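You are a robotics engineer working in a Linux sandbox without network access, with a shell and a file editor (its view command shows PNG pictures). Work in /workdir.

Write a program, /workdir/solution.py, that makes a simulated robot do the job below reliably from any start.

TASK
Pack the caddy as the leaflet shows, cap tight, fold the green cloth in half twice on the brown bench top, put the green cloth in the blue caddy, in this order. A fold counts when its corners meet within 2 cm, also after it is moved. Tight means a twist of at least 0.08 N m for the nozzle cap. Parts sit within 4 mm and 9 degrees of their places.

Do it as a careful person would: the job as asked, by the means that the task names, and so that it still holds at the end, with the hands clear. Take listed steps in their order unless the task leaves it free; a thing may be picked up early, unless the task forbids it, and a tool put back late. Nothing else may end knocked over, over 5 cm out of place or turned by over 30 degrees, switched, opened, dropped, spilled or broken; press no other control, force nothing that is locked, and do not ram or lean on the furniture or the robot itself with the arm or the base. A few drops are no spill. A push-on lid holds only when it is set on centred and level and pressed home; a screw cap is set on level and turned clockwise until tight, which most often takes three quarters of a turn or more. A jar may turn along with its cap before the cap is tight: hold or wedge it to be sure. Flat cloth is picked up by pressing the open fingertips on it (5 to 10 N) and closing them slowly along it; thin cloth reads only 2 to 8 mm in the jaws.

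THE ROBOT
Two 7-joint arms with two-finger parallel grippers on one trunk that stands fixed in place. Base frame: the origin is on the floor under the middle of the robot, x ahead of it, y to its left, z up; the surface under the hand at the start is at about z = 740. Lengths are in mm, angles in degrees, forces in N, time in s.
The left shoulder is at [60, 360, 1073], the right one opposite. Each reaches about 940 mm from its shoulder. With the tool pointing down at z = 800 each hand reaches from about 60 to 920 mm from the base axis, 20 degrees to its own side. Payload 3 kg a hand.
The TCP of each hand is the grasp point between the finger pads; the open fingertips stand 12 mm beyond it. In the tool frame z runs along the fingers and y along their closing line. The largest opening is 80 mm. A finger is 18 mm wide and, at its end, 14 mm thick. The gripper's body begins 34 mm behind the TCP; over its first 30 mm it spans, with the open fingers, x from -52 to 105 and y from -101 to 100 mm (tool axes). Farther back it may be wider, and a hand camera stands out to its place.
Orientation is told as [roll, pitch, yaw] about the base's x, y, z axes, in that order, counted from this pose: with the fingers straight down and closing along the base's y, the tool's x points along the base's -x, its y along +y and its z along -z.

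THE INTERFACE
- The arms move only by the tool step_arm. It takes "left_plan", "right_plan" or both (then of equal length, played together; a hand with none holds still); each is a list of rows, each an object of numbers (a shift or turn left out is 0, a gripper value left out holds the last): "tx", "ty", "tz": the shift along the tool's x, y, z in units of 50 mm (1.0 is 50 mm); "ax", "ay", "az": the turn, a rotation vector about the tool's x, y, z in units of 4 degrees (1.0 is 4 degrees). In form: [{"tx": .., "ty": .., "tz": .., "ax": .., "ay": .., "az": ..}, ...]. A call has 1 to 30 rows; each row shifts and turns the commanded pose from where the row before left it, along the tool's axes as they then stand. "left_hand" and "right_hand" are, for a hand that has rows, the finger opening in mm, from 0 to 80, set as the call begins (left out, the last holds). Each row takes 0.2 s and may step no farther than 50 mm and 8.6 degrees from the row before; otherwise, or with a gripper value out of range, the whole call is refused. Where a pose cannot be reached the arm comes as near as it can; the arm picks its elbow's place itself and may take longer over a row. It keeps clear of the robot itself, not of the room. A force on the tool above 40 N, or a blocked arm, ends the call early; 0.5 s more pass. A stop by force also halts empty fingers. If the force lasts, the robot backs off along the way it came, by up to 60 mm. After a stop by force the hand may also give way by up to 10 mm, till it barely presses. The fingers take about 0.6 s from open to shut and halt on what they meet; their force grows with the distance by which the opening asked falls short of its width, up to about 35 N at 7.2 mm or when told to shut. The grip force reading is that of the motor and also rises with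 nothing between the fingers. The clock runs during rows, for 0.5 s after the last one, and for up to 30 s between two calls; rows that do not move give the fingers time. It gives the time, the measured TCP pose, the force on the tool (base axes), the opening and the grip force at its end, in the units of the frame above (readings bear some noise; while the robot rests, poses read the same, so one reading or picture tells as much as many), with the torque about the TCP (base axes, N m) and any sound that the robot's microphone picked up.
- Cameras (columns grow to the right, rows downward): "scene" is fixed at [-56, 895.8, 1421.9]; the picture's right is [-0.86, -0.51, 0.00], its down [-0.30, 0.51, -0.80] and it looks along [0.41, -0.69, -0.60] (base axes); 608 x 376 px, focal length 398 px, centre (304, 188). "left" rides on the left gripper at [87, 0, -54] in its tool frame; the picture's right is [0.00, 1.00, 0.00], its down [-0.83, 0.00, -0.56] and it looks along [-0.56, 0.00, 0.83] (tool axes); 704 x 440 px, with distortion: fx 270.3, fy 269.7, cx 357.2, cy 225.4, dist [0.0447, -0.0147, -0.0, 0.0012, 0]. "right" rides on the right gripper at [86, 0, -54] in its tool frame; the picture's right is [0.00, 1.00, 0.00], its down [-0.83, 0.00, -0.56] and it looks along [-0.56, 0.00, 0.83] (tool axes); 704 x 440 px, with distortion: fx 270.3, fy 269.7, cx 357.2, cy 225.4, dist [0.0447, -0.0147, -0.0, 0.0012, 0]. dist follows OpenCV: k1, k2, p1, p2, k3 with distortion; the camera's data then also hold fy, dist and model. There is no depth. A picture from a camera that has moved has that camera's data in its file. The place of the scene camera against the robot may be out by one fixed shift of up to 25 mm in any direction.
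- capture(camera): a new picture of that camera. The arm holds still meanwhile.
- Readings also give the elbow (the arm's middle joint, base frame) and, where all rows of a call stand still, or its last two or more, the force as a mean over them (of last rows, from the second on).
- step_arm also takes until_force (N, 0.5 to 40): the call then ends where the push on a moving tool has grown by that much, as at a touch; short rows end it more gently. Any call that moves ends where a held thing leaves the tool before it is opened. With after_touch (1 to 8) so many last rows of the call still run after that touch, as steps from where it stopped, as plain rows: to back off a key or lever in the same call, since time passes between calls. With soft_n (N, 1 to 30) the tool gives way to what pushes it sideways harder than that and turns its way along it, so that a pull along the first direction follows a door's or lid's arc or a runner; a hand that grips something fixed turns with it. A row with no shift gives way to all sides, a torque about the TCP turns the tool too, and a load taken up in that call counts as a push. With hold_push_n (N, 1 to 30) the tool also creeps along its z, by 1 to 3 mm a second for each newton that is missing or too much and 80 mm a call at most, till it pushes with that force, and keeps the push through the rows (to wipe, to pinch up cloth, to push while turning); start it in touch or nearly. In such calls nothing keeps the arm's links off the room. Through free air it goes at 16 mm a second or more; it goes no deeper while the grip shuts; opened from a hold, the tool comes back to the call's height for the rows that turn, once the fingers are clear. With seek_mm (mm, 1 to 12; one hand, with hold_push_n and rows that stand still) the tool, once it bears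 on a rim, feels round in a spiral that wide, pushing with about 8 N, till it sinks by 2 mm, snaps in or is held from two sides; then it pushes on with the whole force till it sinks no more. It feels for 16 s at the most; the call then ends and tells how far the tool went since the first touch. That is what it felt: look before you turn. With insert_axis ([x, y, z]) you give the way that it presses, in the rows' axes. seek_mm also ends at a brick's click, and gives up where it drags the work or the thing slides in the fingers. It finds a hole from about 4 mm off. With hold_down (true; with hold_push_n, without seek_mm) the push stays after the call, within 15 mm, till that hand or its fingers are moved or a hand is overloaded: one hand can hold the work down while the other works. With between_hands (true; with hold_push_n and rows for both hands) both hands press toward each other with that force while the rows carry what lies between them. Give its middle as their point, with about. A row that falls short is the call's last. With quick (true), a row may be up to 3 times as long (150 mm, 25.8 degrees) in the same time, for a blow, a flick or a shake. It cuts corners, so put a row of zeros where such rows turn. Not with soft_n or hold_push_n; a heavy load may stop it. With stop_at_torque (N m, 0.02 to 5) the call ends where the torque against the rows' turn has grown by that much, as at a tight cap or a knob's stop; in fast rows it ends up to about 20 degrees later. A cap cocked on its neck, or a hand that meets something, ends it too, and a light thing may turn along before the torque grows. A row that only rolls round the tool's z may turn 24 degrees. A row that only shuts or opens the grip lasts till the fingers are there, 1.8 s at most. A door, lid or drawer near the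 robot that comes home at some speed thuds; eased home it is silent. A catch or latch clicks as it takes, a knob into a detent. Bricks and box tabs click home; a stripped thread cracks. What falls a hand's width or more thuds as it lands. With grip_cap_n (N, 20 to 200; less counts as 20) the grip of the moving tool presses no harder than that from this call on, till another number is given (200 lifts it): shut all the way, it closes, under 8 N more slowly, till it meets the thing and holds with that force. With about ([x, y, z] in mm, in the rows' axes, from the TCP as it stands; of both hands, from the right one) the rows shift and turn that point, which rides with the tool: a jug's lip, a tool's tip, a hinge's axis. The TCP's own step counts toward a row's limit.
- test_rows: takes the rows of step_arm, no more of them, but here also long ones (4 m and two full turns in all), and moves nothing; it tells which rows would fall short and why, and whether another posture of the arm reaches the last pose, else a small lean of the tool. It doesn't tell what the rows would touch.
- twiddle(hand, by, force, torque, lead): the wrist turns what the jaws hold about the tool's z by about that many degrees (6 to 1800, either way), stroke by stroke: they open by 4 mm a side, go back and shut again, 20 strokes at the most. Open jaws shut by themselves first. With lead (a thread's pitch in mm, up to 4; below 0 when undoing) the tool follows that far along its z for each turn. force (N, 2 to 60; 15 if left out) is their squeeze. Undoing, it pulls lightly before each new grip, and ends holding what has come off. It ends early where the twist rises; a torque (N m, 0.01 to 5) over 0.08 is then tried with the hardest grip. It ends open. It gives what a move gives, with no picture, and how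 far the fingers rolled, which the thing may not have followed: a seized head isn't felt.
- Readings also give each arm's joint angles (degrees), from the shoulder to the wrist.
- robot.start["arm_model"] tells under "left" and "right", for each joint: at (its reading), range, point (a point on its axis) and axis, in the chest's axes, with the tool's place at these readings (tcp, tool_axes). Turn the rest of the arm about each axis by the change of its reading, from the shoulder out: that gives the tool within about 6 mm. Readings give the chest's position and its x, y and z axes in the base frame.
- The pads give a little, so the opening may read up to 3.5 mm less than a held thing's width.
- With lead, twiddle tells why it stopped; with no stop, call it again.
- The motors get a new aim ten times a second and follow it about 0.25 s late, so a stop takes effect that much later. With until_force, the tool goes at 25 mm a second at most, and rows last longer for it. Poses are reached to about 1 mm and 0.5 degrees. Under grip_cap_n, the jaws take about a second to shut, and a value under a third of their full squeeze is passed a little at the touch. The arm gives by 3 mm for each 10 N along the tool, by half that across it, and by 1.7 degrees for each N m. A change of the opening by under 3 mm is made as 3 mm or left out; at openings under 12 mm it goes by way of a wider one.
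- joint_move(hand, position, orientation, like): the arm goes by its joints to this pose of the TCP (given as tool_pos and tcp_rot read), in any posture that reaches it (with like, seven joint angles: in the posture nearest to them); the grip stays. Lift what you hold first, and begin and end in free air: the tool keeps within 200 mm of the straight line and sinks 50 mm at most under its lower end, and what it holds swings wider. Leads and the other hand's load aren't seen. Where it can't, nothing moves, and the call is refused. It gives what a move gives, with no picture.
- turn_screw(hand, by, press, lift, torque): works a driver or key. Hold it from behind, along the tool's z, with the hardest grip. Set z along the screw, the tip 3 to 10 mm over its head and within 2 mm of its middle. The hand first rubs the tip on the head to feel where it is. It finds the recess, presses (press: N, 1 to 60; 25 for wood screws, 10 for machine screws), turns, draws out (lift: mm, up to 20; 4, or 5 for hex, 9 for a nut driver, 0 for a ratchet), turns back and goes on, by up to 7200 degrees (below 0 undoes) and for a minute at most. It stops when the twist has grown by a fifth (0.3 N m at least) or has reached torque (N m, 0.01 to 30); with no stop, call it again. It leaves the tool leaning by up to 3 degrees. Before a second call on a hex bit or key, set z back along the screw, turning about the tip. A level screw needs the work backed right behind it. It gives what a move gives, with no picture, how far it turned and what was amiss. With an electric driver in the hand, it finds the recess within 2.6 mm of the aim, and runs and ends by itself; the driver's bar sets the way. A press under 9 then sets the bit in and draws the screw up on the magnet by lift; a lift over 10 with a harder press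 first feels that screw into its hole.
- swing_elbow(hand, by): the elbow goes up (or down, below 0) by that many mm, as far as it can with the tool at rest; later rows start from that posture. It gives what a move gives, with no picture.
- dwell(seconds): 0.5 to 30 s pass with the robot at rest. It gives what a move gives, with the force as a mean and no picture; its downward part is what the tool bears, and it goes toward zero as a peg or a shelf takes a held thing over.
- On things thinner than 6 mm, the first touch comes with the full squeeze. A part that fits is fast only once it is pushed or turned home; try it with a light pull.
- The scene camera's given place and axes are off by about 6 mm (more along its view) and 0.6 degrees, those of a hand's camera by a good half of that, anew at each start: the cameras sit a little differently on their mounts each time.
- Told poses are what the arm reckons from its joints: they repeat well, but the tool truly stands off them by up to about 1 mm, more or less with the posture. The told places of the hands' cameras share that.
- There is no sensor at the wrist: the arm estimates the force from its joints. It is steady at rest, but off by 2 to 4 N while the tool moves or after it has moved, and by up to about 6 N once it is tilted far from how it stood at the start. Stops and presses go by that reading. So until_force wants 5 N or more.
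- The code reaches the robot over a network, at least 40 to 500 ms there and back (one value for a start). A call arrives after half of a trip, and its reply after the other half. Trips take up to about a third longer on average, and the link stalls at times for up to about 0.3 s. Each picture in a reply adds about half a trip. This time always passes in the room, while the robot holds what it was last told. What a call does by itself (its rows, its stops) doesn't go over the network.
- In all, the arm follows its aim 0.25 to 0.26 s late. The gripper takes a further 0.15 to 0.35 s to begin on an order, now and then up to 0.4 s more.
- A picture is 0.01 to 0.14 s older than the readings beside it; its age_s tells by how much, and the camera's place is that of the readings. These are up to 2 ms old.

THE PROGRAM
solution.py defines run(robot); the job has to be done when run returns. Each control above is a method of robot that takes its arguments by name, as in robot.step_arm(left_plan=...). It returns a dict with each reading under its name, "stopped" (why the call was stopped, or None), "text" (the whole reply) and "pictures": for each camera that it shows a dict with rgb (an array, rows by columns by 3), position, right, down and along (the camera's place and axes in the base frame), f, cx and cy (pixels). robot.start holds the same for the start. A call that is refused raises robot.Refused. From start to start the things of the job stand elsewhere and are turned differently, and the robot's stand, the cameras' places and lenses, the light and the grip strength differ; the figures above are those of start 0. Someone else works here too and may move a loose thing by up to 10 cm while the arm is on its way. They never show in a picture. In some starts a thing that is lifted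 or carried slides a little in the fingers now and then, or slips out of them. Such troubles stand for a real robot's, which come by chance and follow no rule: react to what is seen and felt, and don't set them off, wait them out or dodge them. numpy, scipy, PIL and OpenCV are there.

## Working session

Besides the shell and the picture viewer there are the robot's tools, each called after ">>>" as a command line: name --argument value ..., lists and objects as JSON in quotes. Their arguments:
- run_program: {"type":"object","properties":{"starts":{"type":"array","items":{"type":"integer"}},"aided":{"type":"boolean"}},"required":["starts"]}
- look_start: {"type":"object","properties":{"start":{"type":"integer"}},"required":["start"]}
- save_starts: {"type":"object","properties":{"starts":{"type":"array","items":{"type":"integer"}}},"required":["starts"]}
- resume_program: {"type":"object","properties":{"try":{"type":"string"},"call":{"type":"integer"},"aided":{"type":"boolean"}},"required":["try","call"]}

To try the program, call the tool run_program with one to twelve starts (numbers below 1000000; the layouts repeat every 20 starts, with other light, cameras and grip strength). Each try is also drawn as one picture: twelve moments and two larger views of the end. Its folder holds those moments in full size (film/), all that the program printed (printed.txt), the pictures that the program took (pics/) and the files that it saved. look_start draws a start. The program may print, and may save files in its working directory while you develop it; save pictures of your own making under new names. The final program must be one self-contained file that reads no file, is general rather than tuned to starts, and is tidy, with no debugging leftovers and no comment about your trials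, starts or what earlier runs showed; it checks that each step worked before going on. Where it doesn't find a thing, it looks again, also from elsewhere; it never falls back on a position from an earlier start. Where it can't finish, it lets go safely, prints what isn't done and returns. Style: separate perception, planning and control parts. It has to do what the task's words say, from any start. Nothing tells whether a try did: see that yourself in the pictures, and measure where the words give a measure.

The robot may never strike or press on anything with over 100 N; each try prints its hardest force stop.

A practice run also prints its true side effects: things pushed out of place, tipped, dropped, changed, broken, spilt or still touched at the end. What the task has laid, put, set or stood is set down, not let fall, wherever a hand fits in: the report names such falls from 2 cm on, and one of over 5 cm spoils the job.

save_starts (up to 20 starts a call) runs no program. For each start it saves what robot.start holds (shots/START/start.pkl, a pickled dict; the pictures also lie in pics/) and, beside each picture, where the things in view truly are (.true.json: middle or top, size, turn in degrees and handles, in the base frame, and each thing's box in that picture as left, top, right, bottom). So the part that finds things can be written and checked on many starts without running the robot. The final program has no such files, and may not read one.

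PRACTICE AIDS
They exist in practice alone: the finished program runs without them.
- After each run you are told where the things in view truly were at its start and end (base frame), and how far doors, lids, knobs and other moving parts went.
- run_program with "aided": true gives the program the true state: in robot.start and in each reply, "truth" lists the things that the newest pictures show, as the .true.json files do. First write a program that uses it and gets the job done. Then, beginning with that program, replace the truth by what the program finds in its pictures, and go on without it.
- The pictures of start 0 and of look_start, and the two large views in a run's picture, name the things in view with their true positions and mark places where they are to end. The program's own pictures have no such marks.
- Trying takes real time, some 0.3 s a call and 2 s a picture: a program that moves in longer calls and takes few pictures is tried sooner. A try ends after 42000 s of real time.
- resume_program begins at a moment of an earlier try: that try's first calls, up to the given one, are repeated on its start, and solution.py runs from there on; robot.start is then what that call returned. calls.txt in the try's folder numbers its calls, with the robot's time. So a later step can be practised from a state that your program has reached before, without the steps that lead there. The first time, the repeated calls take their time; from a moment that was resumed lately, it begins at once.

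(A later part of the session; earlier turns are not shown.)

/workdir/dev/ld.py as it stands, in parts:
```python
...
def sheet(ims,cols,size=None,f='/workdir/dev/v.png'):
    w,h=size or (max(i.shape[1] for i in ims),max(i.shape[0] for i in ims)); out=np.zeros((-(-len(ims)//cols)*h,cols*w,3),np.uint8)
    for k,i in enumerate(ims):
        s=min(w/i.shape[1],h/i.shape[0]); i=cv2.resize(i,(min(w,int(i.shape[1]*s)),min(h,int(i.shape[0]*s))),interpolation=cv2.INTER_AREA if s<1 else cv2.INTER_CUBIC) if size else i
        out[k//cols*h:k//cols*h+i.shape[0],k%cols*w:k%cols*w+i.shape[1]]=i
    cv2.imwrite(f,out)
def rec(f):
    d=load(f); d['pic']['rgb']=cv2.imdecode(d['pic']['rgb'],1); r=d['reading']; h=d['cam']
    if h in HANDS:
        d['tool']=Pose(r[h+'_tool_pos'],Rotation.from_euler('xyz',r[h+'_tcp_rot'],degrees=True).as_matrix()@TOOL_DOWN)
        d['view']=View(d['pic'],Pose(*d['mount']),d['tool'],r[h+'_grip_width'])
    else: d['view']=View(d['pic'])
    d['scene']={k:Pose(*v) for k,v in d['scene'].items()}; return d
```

```bash
cd /workdir; grep -n "^find_cloth\|^first_fold\|^shoves\|^prepare\|^clamp\|^stowing\|^second\|RECOVER\|!!\|^calib" runs/053_start660/log.txt | cut -c1-330; grep -n "pic v" runs/053_start660/log.txt | cut -c1-100 | sed -n 7,30p; sed -n '/^class TopView/,$p' src/c_sight.py
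```

```text
8:calibrate [-0.7 -0.1 -0.6] [0.27, -0.05, -0.31] [418.5 -60.  739.7]/[0.4 0. ] q0.83 [1.5s]
15:calibrate [ 2.5 -5.   1.2] [-0.26, -0.19, -0.7] [418.7 -59.9 739.7]/[0.4 0. ] q0.62 [0.5s]
18:prepare Bench(near=np.float64(242.0), left=np.float64(604.0)) err [-1.5 19. ] [0.9s]
21:find_cloth size [406.7 327.1] full 0.98 centre [481.4 327.9] head -6.7 err [[0, -2], [-2, 4], [3, -1], [3, 3]] own [[299, 512, 741], [262, 192, 741], [662, 142, 741], [698, 462, 741]] [0.2s]
22:first_fold c22 n120  r3(-7,0)[299 350 765] l0(-7,0)[663 306 765] [0.9s]
38:find_cloth size [421.5 171.3] full 0.94 centre [507.8 226.9] head 0.5 err [[-8, -3], [26, -14]] own [[293, 154, 741], [302, 147, 742], [700, 153, 754], [695, 153, 741]] FOLD1 [[9, -7], [5, 0]] [0.4s]
39:shoves c10 right (0,0)->(0,0) to [422. 356.   0.] 0 [0.3s]
51:find_cloth size [404.1 166. ] full 0.95 centre [421.  358.2] head 0.8 err [[3, -2], [5, 0]] own [[223, 283, 714], [223, 275, 728], [615, 277, 743], [607, 278, 741]] FOLD1 [[0, -8], [8, -1]] [0.3s]
52:shoves c5 right (0,0)->(0,0) to [415. 356.   0.] -0 [0.3s]
64:find_cloth size [403.6 165.8] full 0.95 centre [418.2 358.4] head 0.9 err [[3, -4], [5, 0]] own [[222, 284, 710], [220, 277, 724], [613, 278, 743], [605, 279, 741]] FOLD1 [[-2, -7], [8, -1]] [0.4s]
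73:clamp w [2.6, 2.6] own [[226, 300, 744], [214, 278, 752], [613, 278, 743], [605, 279, 741]] [0.3s]
89:find_cloth size [207.2 165.9] full 0.97 centre [493.6 359.8] head -1.7 err [[4, -1]] own [[577, 287, 748], [590, 278, 749], [587, 277, 743], [579, 279, 741]] SPREAD 15.8 [[8, -2, 2], [-2, 8, 7], [11, -1, 8]] [0.4s]
94:shoves c23 left (-91,0)->(90,0) to [494. 358.   0.] 180 [1.8s]
112:find_cloth size [210.5 167.2] full 0.97 centre [496.7 363.5] head 179.0 err [[-1, 6]] own [[404, 430, 749], [395, 439, 749], [398, 440, 743], [406, 438, 741]] SPREAD 13.6 [[-8, 2, 2], [-11, 1, 8], [-2, -8, 8]] [0.4s]
113:shoves c17 right (89,27)->(90,27) to [312. 358.   0.] -180 [0.3s]
130:find_cloth size [209.9 167.8] full 0.90 centre [311.6 362.9] head -179.5 err [[-9, 9]] own [[222, 428, 746], [213, 436, 740], [220, 437, 732], [226, 436, 734]] SPREAD 16.8 [[6, -1, 2], [-7, -1, 8], [2, -9, 14]] [0.3s]
147:!! clamp Slipped the fingers did not close on all layers of the cloth's end
148:== RECOVER
161:find_cloth size [206.5 167.7] full 0.91 centre [312.9 362.3] head -178.8 err [[-7, 9]] own [[222, 430, 743], [212, 434, 737], [218, 435, 733], [226, 434, 735]] SPREAD 14.1 [[8, -1, 2], [-6, -1, 4], [4, -5, 10]] [0.5s]
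162:shoves c5 right (91,0)->(90,0) to [304. 356.   0.] -180 [0.5s]
179:find_cloth size [194.6 168.9] full 0.91 centre [310.7 357.1] head 178.9 err [[-1, 9]] own [[218, 429, 736], [212, 432, 724], [219, 432, 721], [224, 430, 725]] SPREAD 15.3 [[-7, 0, 3], [5, -2, 4], [-1, -3, 15]] [0.3s]
197:!! clamp Slipped the fingers did not close on all layers of the cloth's end
198:== RECOVER
211:find_cloth size [194.5 168.2] full 0.91 centre [310.2 357. ] head 179.6 err [[4, 9]] own [[216, 429, 739], [210, 431, 726], [216, 429, 726], [222, 427, 728]] SPREAD 14.5 [[6, -2, 0], [12, -4, 2], [6, -2, 13]] [0.4s]
212:shoves c4 right (89,0)->(90,0) to [297. 357.   0.] 180 [0.5s]
225:== RECOVER
20:   #17 pic v006 step>find_cloth>look_from>look
26:   #21 pic v007 step>fold_sheet>confirm>look
37:   #32 pic v008 step>find_cloth>look_from>look
43:   #36 pic v009 step>fold_strip>clamp_overhang>shove>confirm>look
50:   #43 pic v010 step>find_cloth>look_from>look
56:   #47 pic v011 step>fold_strip>clamp_overhang>shove>confirm>look
63:   #54 pic v012 step>find_cloth>look_from>look
69:   #59 pic v013 step>fold_strip>clamp_overhang>clamp>confirm>look
75:   #64 pic v014 step>fold_strip>far_corners>look
76:   #65 pic v015 step>fold_strip>far_corners>look
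88:   #73 pic v016 step>find_cloth>look_from>look
91:   #75 pic v017 step>stow>find_caddy>look_from>look
99:   #80 pic v018 step>stow>clamp_overhang>shove>confirm>look
111:   #88 pic v019 step>find_cloth>look_from>look
118:   #92 pic v020 step>stow>clamp_overhang>shove>confirm>look
129:   #99 pic v021 step>find_cloth>look_from>look
136:   #104 pic v022 step>stow>clamp_overhang>clamp>confirm>look
160:   #118 pic v023 step>find_cloth>look_from>look
167:   #122 pic v024 step>stow>clamp_overhang>shove>confirm>look
178:   #129 pic v025 step>find_cloth>look_from>look
186:   #135 pic v026 step>stow>clamp_overhang>clamp>confirm>look
210:   #149 pic v027 step>find_cloth>look_from>look
class TopView:
    """Pictures of the bench redrawn as seen from straight above, one cell a millimetre, x down and y across."""

    ORIGIN, SIZE = vec(130, -420, 0), (960, 1220)

    def __init__(self, views, level=BENCH + 2):
        points = np.stack(np.meshgrid(*map(np.arange, self.SIZE), [level], indexing="ij"), -1)[:, :, 0] + self.ORIGIN
        total, count = 0, 0
        for view in views:
            clear = np.ones(view.rgb.shape[:2], np.uint8)
            for shape, pose in view.blockers:
                for solid in shape.solids:
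                    cv2.fillConvexPoly(clear, cv2.convexHull(np.int32(view.pixels(pose @ solid.corners))), 0)
            pixels = view.pixels(points)
            seen = view.within(pixels) & (view.sample(pixels, cv2.erode(clear, np.ones((9, 9)))) > 0)
            total = total + seen[..., None] * view.sample(pixels, np.dstack([view.chroma, view.rgb[..., 1]]))
            count = count + seen
        self.eye, self.seen, self.x = views[0].pose.p, count > 0, points[..., 0]
        self.redness, self.yellowness, self.brightness = np.moveaxis(total / np.maximum(count, 1)[..., None], 2, 0)
        self.greenness = (self.yellowness - self.redness) / 2
        green = (self.greenness > 0.22) & (self.yellowness > 0.09) & (self.redness < -0.12)
        _, labels, stats, middles = cv2.connectedComponentsWithStats(np.uint8(green))
        areas = stats[:, cv2.CC_STAT_AREA]
        self.green = green & ((areas > 15) & (areas < 8000))[labels]
        self.squares = middles[(areas > 250) & (areas < 2500)]

    def cloth_outline(self, bench):
        """Points round the patch with the most green squares, and which of them lie where the sight ends."""
        checked = closed(self.green, 9)
        stripes = checked & ~around(self.green, 3) & self.seen
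        if stripes.sum() < 300:
            raise Trouble("the cloth is not to be seen")
        redness, yellowness, brightness = (np.median(values[stripes])
                                           for values in (self.redness, self.yellowness, self.brightness))
        on_brown = (self.redness < redness + 0.15) & (self.yellowness > yellowness - 0.13)
        over_floor = self.greenness > (yellowness - redness) / 2 - 0.045
        pale = np.where(self.x > bench.near + 3, on_brown, over_floor) & around(self.green, 20) & self.seen
        pale &= self.brightness > 0.5 * brightness
        mask = cv2.morphologyEx(np.uint8(checked | pale), cv2.MORPH_OPEN, np.ones((3, 3))) > 0
        contour = max(cv2.findContours(np.uint8(closed(mask, 10)), cv2.RETR_EXTERNAL, cv2.CHAIN_APPROX_NONE)[0],
                      key=lambda line: sum(cv2.pointPolygonTest(line, tuple(p), False) > 0 for p in self.squares))
        y, x = contour[:, 0].T
        return np.c_[x, y, 0 * x] + self.ORIGIN, around(~self.seen, 3)[x, y]

    def agrees(self, earlier, place, slack, bench):
        """Whether the green squares on the bench round a place lie where they lay in an earlier view."""
        x, y = np.maximum((place - self.ORIGIN)[:2].astype(int) - 150, 0)
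        masks = self.green & earlier.seen & (self.x > bench.near), around(earlier.green, slack)
        now, before = (mask[x:x + 300, y:y + 300] for mask in masks)
        return now.sum() > 400 and before[now].mean() > 0.9

    def bench(self, caddy):
        """The x of the brown top's near edge and the y of its left edge."""
        def last_brown(redness, seen):
            profile = np.array([np.percentile(line[shown], 80) if shown.sum() > 60 else np.nan
                                for line, shown in zip(redness, seen)])
            drops = np.nan_to_num(profile[:-6] - profile[6:])
            if drops.max() < 0.07:
                raise Trouble("the bench's edge is not to be seen")
            return drops.argmax() + 3

        x, y = (caddy.p - self.ORIGIN)[:2].astype(int)
        maps = cv2.GaussianBlur(self.redness, (0, 0), 1.5), ~around(~self.seen, 6) & ~around(self.green, 22)
        edge = x - last_brown(*(values[x::-1, y + 170:y + 600] for values in maps))
        left = y + 400 + last_brown(*(values[edge + 10:x + 350, y + 400:].T for values in maps))
        return Bench(*self.ORIGIN[:2] + (edge, left))


def corner(outline, first, second):
    """The corner of an outline toward two directions, by the sides that meet there."""
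    a, b = outline @ first, outline @ second
    tip = np.argmax(a + b)
    sides = [np.append(along[(np.abs(along[tip] - along) < 16) & (np.abs(across[tip] - across - 19) < 14)], along[tip])
             for along, across in ((a, b), (b, a))]
    return first * np.percentile(sides[0], 65) + second * np.percentile(sides[1], 65)


class Cloth:
    """The cloth as a four-cornered patch.

    Its long side runs along `ahead`. corners[end, side]: 1 is the end ahead and the side to the left, -1 the other.
    """

    def __init__(self, top, outline, ahead, bench):
        _, size, angle = cv2.minAreaRect(np.float32(outline[:, :2]))
        along = max([direction(angle + 90 * k) for k in range(4) if size[k % 2] > max(size) - 55], key=ahead.dot)
        self.top, self.corners = top, {}
        for end, side in itertools.product((-1, 1), repeat=2):
            point = corner(outline, along * end, np.cross(UP, along) * side)
            droop = DROOP * max(bench.near - point[0], 0)
            point = point + flat(point - top.eye) * droop / (top.eye[2] - BENCH)
            self.corners[end, side] = point - X * droop * DROOP / 2
        self.overhang = bench.near - min(point[0] for point in self.corners.values())
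        length, width = (sum(key[k] * point for key, point in self.corners.items()) / 2 for k in (0, 1))
        self.centre, self.size = sum(self.corners.values()) / 4, vec(norm(length), norm(width))
        self.ahead = unit(length + np.cross(width, UP))
        self.fullness = cv2.contourArea(np.float32(outline[:, :2])) / self.size.prod()

    def unroll(self, end, lengths):
        """An end that hangs down is seen short: its corners are set by the usual lengths of the sides."""
        for side, length in zip((-1, 1), lengths):
            reach = self.corners[end, side] - self.corners[-end, side]
            self.corners[end, side] = self.corners[end, side] + unit(reach) * np.clip(length - norm(reach), -3, 30)
        self.centre = sum(self.corners.values()) / 4

    def measures(self, size):
        return (np.abs(self.size - size) < 35).all() and 0.82 < self.fullness < 1.15

    def middle_of(self, end):
        return (self.corners[end, -1] + self.corners[end, 1]) / 2
```

```bash
cd /workdir; sed -n '131,147p;180,197p;212,226p' runs/053_start660/log.txt | sed 's/q\[[^]]*\]//g' | cut -c1-260; cat > dev/t35.py <<'E'
exec(open('/workdir/dev/ld.py').read())
ims=[rec('runs/%s/v%03d.pkl'%(sys.argv[1],int(k)))['pic']['rgb'][...,::-1] for k in sys.argv[2:]]
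sheet(ims,2)
E
python3 dev/t35.py 053_start660 8 21 22 26
```

```text
   #100 step_ t239(1148) enter  l [224.1, 488.5, 988.1] [-69.8, 0.0, 9.3] F[1.2, -2.6, -1.4] w77.9  
   #101 step_ t240(1152) withdraw  r [479.3, -279.7, 1047.2] [-0.1, 0.1, 0.2] F[-0.4, -0.8, 0.5] w78.2  
   #102 joint t245(1166) enter  r [213.7, 232.8, 988.6] [70.1, -0.1, -3.9] F[1.1, 1.7, 1.5] w78.2  
   #103 step_ t247(1174) play  r [214.3, 232.4, 843.5] [70.1, -0.1, -3.9] F[-0.6, 1.3, -0.3] w78.2  l [223.4, 488.5, 843.6] [-70.0, 0.2, 9.3] F[0.8, -1.5, 0.5] w77.9  
ST clamp>play L1 [226, 436, 734] [[-6, 1, -2], [-4, -8, 12], [-13, 0, 6]] 16.8
   #104 pic v022 step>stow>clamp_overhang>clamp>confirm>look
   #105 step_ t249(1181) play  r [214.4, 236.2, 748.8] [70.1, 0.3, -4.2] F[-0.5, 0.5, 0.9] w78.2  l [222.3, 485.3, 749.2] [-70.1, 0.2, 9.3] F[0.5, -0.1, -1.8] w77.9  
ST clamp>play L1 [226, 436, 734] [[-6, 1, -2], [-4, -8, 12], [-13, 0, 6]] 16.8
   #106 step_ t251(1189) play  r [214.1, 297.6, 748.8] [69.9, 0.3, -4.2] F[1.2, 1.3, 0.0] w78.2  l [222.2, 422.9, 748.6] [-70.0, 0.2, 9.3] F[2.1, 1.6, -1.5] w77.9  
ST clamp>play L1 [226, 436, 734] [[-6, 1, -2], [-4, -8, 12], [-13, 0, 6]] 16.8
   #107 step_ t253(1220) grip  r [214.2, 297.8, 749.0] [70.0, 0.3, -4.2] F[0.9, 1.3, 0.4] w3.1  l [222.2, 423.1, 749.0] [-70.0, 0.2, 9.3] F[2.4, 0.2, -0.6] w4.2  
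ST clamp>grip L1 [225, 431, 750] [[-9, 2, 2], [-3, -3, 1], [-13, 2, 3]] 13.5
   #108 step_ t255(1248) grip  r [214.1, 297.9, 749.1] [70.0, 0.3, -4.2] F[1.0, 1.3, 0.1] w80.1  l [222.2, 423.1, 749.1] [-70.1, 0.1, 9.2] F[1.3, 0.5, -2.2] w80.1  
ST clamp>grip L1 [226, 434, 735] [[-8, 1, -2], [-4, -4, 8], [-14, 0, 2]] 14.1
   #109 step_ t258(1258) clamp  r [214.9, 232.1, 843.6] [69.9, 0.3, -4.3] F[0.4, 2.2, 0.1] w80.1  l [222.6, 488.3, 843.7] [-69.9, 0.2, 9.2] F[1.7, 0.7, -1.7] w80.1  
ST clamp_overhang>clamp L1 [226, 434, 735] [[-8, 1, -2], [-4, -4, 8], [-14, 0, 2]] 14.1
!! clamp Slipped the fingers did not close on all layers of the cloth's end
   #130 step_ t308(1450) withdraw  l [448.6, 277.7, 1048.7] [-0.4, 30.8, -90.2] F[-0.5, 2.2, 1.8] w60.0  
   #131 joint t311(1457) enter  l [223.5, 485.2, 988.2] [-70.0, -0.1, 9.2] F[2.4, 0.9, -4.1] w60.0  
   #132 step_ t312(1460) withdraw  r [479.8, -280.1, 1048.2] [-0.1, 0.3, 0.1] F[-1.1, -0.9, 0.8] w78.0  
   #133 joint t316(1473) enter  r [213.6, 227.7, 988.2] [70.2, -0.2, -3.9] F[0.5, 1.5, -0.9] w78.0  
   #134 step_ t318(1476) play  r [214.1, 226.4, 844.2] [69.9, 0.1, -4.2] F[0.6, 1.6, -0.3] w78.0  l [224.2, 484.6, 844.1] [-70.0, 0.0, 9.0] F[1.4, 0.8, 0.0] w80.1  
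ST clamp>play L1 [224, 430, 725] [[-5, 2, -4], [-6, -1, 11], [-12, 2, -1]] 15.3
   #135 pic v026 step>stow>clamp_overhang>clamp>confirm>look
   #136 step_ t320(1485) play  r [213.2, 229.8, 748.7] [69.8, 0.0, -4.3] F[0.5, 2.1, -0.1] w78.0  l [224.0, 480.8, 748.8] [-70.0, -0.1, 9.0] F[0.8, -1.7, -0.6] w80.1  
ST clamp>play L1 [224, 430, 725] [[-5, 2, -4], [-6, -1, 11], [-12, 2, -1]] 15.3
   #137 step_ t322(1491) play  r [213.4, 291.9, 748.8] [69.7, 0.1, -4.3] F[1.0, 2.4, 0.2] w78.0  l [223.5, 419.3, 748.4] [-69.9, 0.0, 9.0] F[1.3, -0.7, -3.0] w80.1  
ST clamp>play L1 [224, 430, 725] [[-5, 2, -4], [-6, -1, 11], [-12, 2, -1]] 15.3
   #138 step_ t324(1514) grip  r [213.9, 292.2, 749.1] [69.7, 0.0, -4.3] F[0.4, 2.0, -0.4] w2.6  l [223.4, 419.1, 749.3] [-69.9, -0.1, 9.1] F[0.8, -1.4, 0.1] w4.2  
ST clamp>grip L1 [220, 423, 749] [[-9, 2, 2], [-5, 4, 4], [-15, 4, 4]] 16.0
   #139 step_ t326(1536) grip  r [213.8, 292.1, 749.0] [69.7, 0.0, -4.3] F[0.4, 1.9, -0.3] w80.1  l [223.3, 419.1, 748.6] [-70.1, 0.3, 8.7] F[1.5, -1.2, -2.6] w79.6  
ST clamp>grip L1 [222, 427, 728] [[-6, 2, -2], [-6, 2, 11], [-12, 4, -2]] 14.5
   #140 step_ t328(1553) clamp  r [214.6, 225.9, 844.3] [69.6, 0.0, -4.3] F[0.6, 1.9, -0.4] w80.1  l [223.8, 484.2, 844.0] [-70.0, 0.3, 8.8] F[-0.3, -1.3, -3.2] w79.6  
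ST clamp_overhang>clamp L1 [222, 427, 728] [[-6, 2, -2], [-6, 2, 11], [-12, 4, -2]] 14.5
!! clamp Slipped the fingers did not close on all layers of the cloth's end
shoves c4 right (89,0)->(90,0) to [297. 357.   0.] 180 [0.5s]
   #150 step_ t352(1625) enter  l [481.5, 680.2, 1049.0] [-0.3, 0.2, 0.1] F[-0.3, -0.1, -2.4] w59.7  
   #151 step_ t357(1638) enter  r [313.9, 335.7, 920.7] [0.0, -0.3, 86.6] F[-0.3, -0.2, -0.4] w60.0  ['right hand out of reach, approached as far as the arm can: row 15 (row 15: the arm would meet the other arm; short by 22.0 mm and 3.0 degrees)']
   #152 step_ t359(1646) withdraw  r [429.4, 335.4, 1031.5] [0.1, -0.1, 86.7] F[0.1, -0.3, 0.7] w60.0  ['right hand out of reach, approached as far as the arm can: row 7 (row 7: the arm is stretched; short by 28.0 mm and 0.0 degrees)']
   REFUSED joint_move it found no way there; nothing moved
   #153 step_ t361(1651) withdraw  r [430.5, 335.3, 1031.7] [0.1, -0.1, 86.7] F[0.1, -1.0, 1.3] w60.0  ['right hand out of reach, approached as far as the arm can: row 1 (row 1: the arm is stretched; short by 26.0 mm and 0.0 degrees)']
   REFUSED joint_move it found no way there; nothing moved
   #154 step_ t362(1656) withdraw  r [432.6, 333.5, 1034.3] [0.1, -0.1, 86.7] F[-1.9, -1.8, 1.1] w60.0  ['right hand out of reach, approached as far as the arm can: row 1 (row 1: the arm is stretched; short by 24.0 mm and 0.0 degrees)']
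   REFUSED joint_move it found no way there; nothing moved
   #155 step_ t363(1660) withdraw  r [433.2, 332.9, 1035.4] [0.1, -0.1, 86.7] F[-1.0, -1.0, 0.9] w60.0  ['right hand out of reach, approached as far as the arm can: row 1 (row 1: the arm is stretched; short by 21.0 mm and 0.0 degrees)']
   REFUSED joint_move it found no way there; nothing moved
   #156 step_ t364(1664) withdraw  r [434.8, 331.3, 1037.2] [0.1, -0.1, 86.7] F[-1.1, -1.3, 0.6] w60.0  ['right hand out of reach, approached as far as the arm can: row 1 (row 1: the arm is stretched; short by 20.0 mm and 0.0 degrees)']
   REFUSED joint_move it found no way there; nothing moved
== RECOVER
   #157 step_ t366(1669) grip  r [434.7, 331.3, 1037.1] [0.1, 0.0, 86.7] F[-1.0, -1.3, 0.6] w60.0  l [481.0, 679.5, 1049.0] [-0.1, 0.2, -0.1] F[-0.9, 1.1, -1.1] w59.7  
```

View /workdir/dev/v.png

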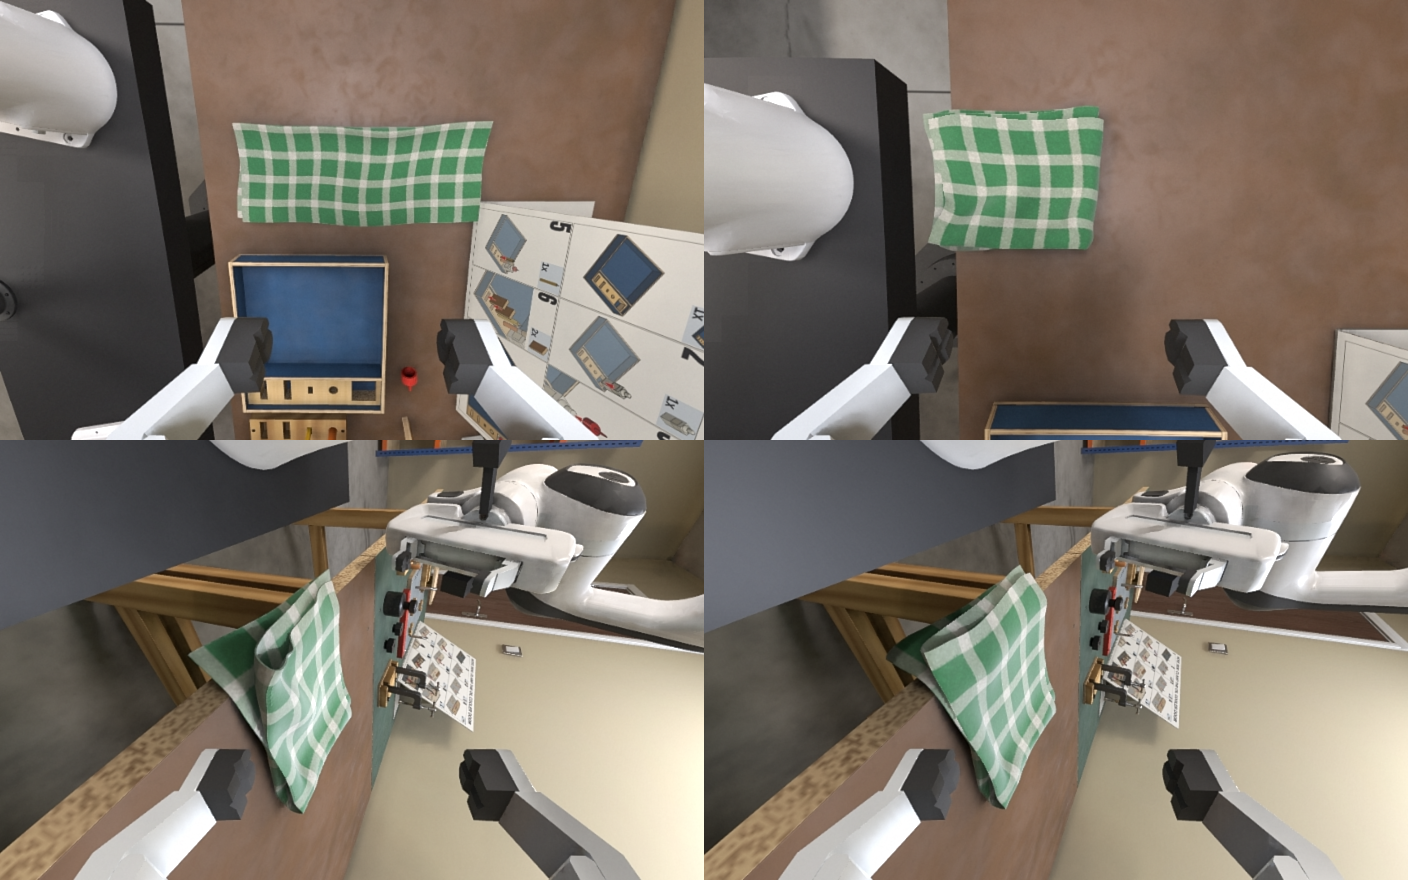

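```bash
cd /workdir; ls runs/053_start661 | head -5; ls runs/053_start661 | tail -3; for r in 053 054; do for d in runs/${r}_*; do grep -B30 "^clamp w" $d/log.txt | grep "^find_cloth" | head -1 | sed 's/.*own//' | cut -c1-90; done; echo; done
```

```text
calls.txt
film
film.png
log.txt
pics
v020.pkl
v021.pkl
v022.pkl
 [[223, 283, 714], [223, 275, 728], [615, 277, 743], [607, 278, 741]] FOLD1 [[0, -8], [8, 
 [[369, 125, 724], [373, 121, 732], [771, 121, 743], [765, 120, 741]] FOLD1 [[4, -4], [6, 
 [[322, 121, 728], [325, 116, 734], [721, 123, 743], [716, 127, 741]] FOLD1 [[3, -5], [5, 
 [[298, 54, 741], [307, 47, 742], [708, 50, 743], [701, 49, 741]] FOLD1 [[9, -7], [7, 1]] 
 [[350, 50, 741], [356, 47, 742], [757, 51, 743], [752, 51, 741]] FOLD1 [[6, -3], [5, 0]] 
 [[320, 179, 725], [325, 176, 732], [720, 181, 743], [714, 181, 741]] FOLD1 [[5, -3], [6, 
 [[321, 36, 741], [325, 32, 742], [728, 37, 743], [723, 41, 741]] FOLD1 [[4, -4], [5, -4]]
 [[370, 35, 741], [377, 30, 742], [779, 35, 743], [771, 34, 741]] FOLD1 [[7, -5], [8, 1]] 
 [[400, 1, 741], [407, -3, 742], [809, 2, 743], [802, 1, 741]] FOLD1 [[7, -4], [7, 1]] [0.
 [[318, 136, 741], [325, 133, 742], [728, 135, 743], [721, 135, 741]] FOLD1 [[7, -3], [7, 
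 [[421, 79, 728], [426, 75, 735], [822, 79, 742], [815, 78, 741]] FOLD1 [[5, -4], [7, 1]] 
 [[419, 186, 741], [425, 182, 742], [827, 186, 743], [821, 185, 741]] FOLD1 [[6, -4], [6, 

 [[369, 134, 727], [374, 128, 735], [775, 132, 742], [768, 130, 741]] FOLD1 [[5, -6], [7, 
 [[350, 101, 741], [356, 97, 742], [758, 102, 743], [753, 104, 741]] FOLD1 [[6, -4], [5, -
 [[350, 52, 741], [356, 48, 742], [758, 52, 743], [752, 51, 741]] FOLD1 [[6, -4], [6, 1]] 
 [[318, 29, 741], [324, 25, 742], [726, 30, 743], [720, 31, 741]] FOLD1 [[6, -4], [6, -1]]
 [[349, 100, 741], [355, 97, 742], [757, 102, 743], [751, 103, 741]] FOLD1 [[6, -3], [6, -
 [[372, 81, 728], [375, 78, 735], [772, 81, 743], [765, 81, 741]] FOLD1 [[3, -3], [7, 0]] 
 [[417, 197, 741], [437, 162, 741], [834, 187, 741], [816, 186, 741]] FOLD1 [] [0.3s]
 [[369, 35, 741], [375, 31, 742], [777, 36, 743], [770, 35, 741]] FOLD1 [[6, -4], [7, 1]] 
 [[271, 220, 730], [275, 216, 736], [667, 215, 743], [662, 220, 741]] FOLD1 [[4, -4], [5, 
 [[348, 52, 741], [354, 47, 742], [756, 49, 743], [751, 50, 741]] FOLD1 [[6, -5], [5, -1]]
```

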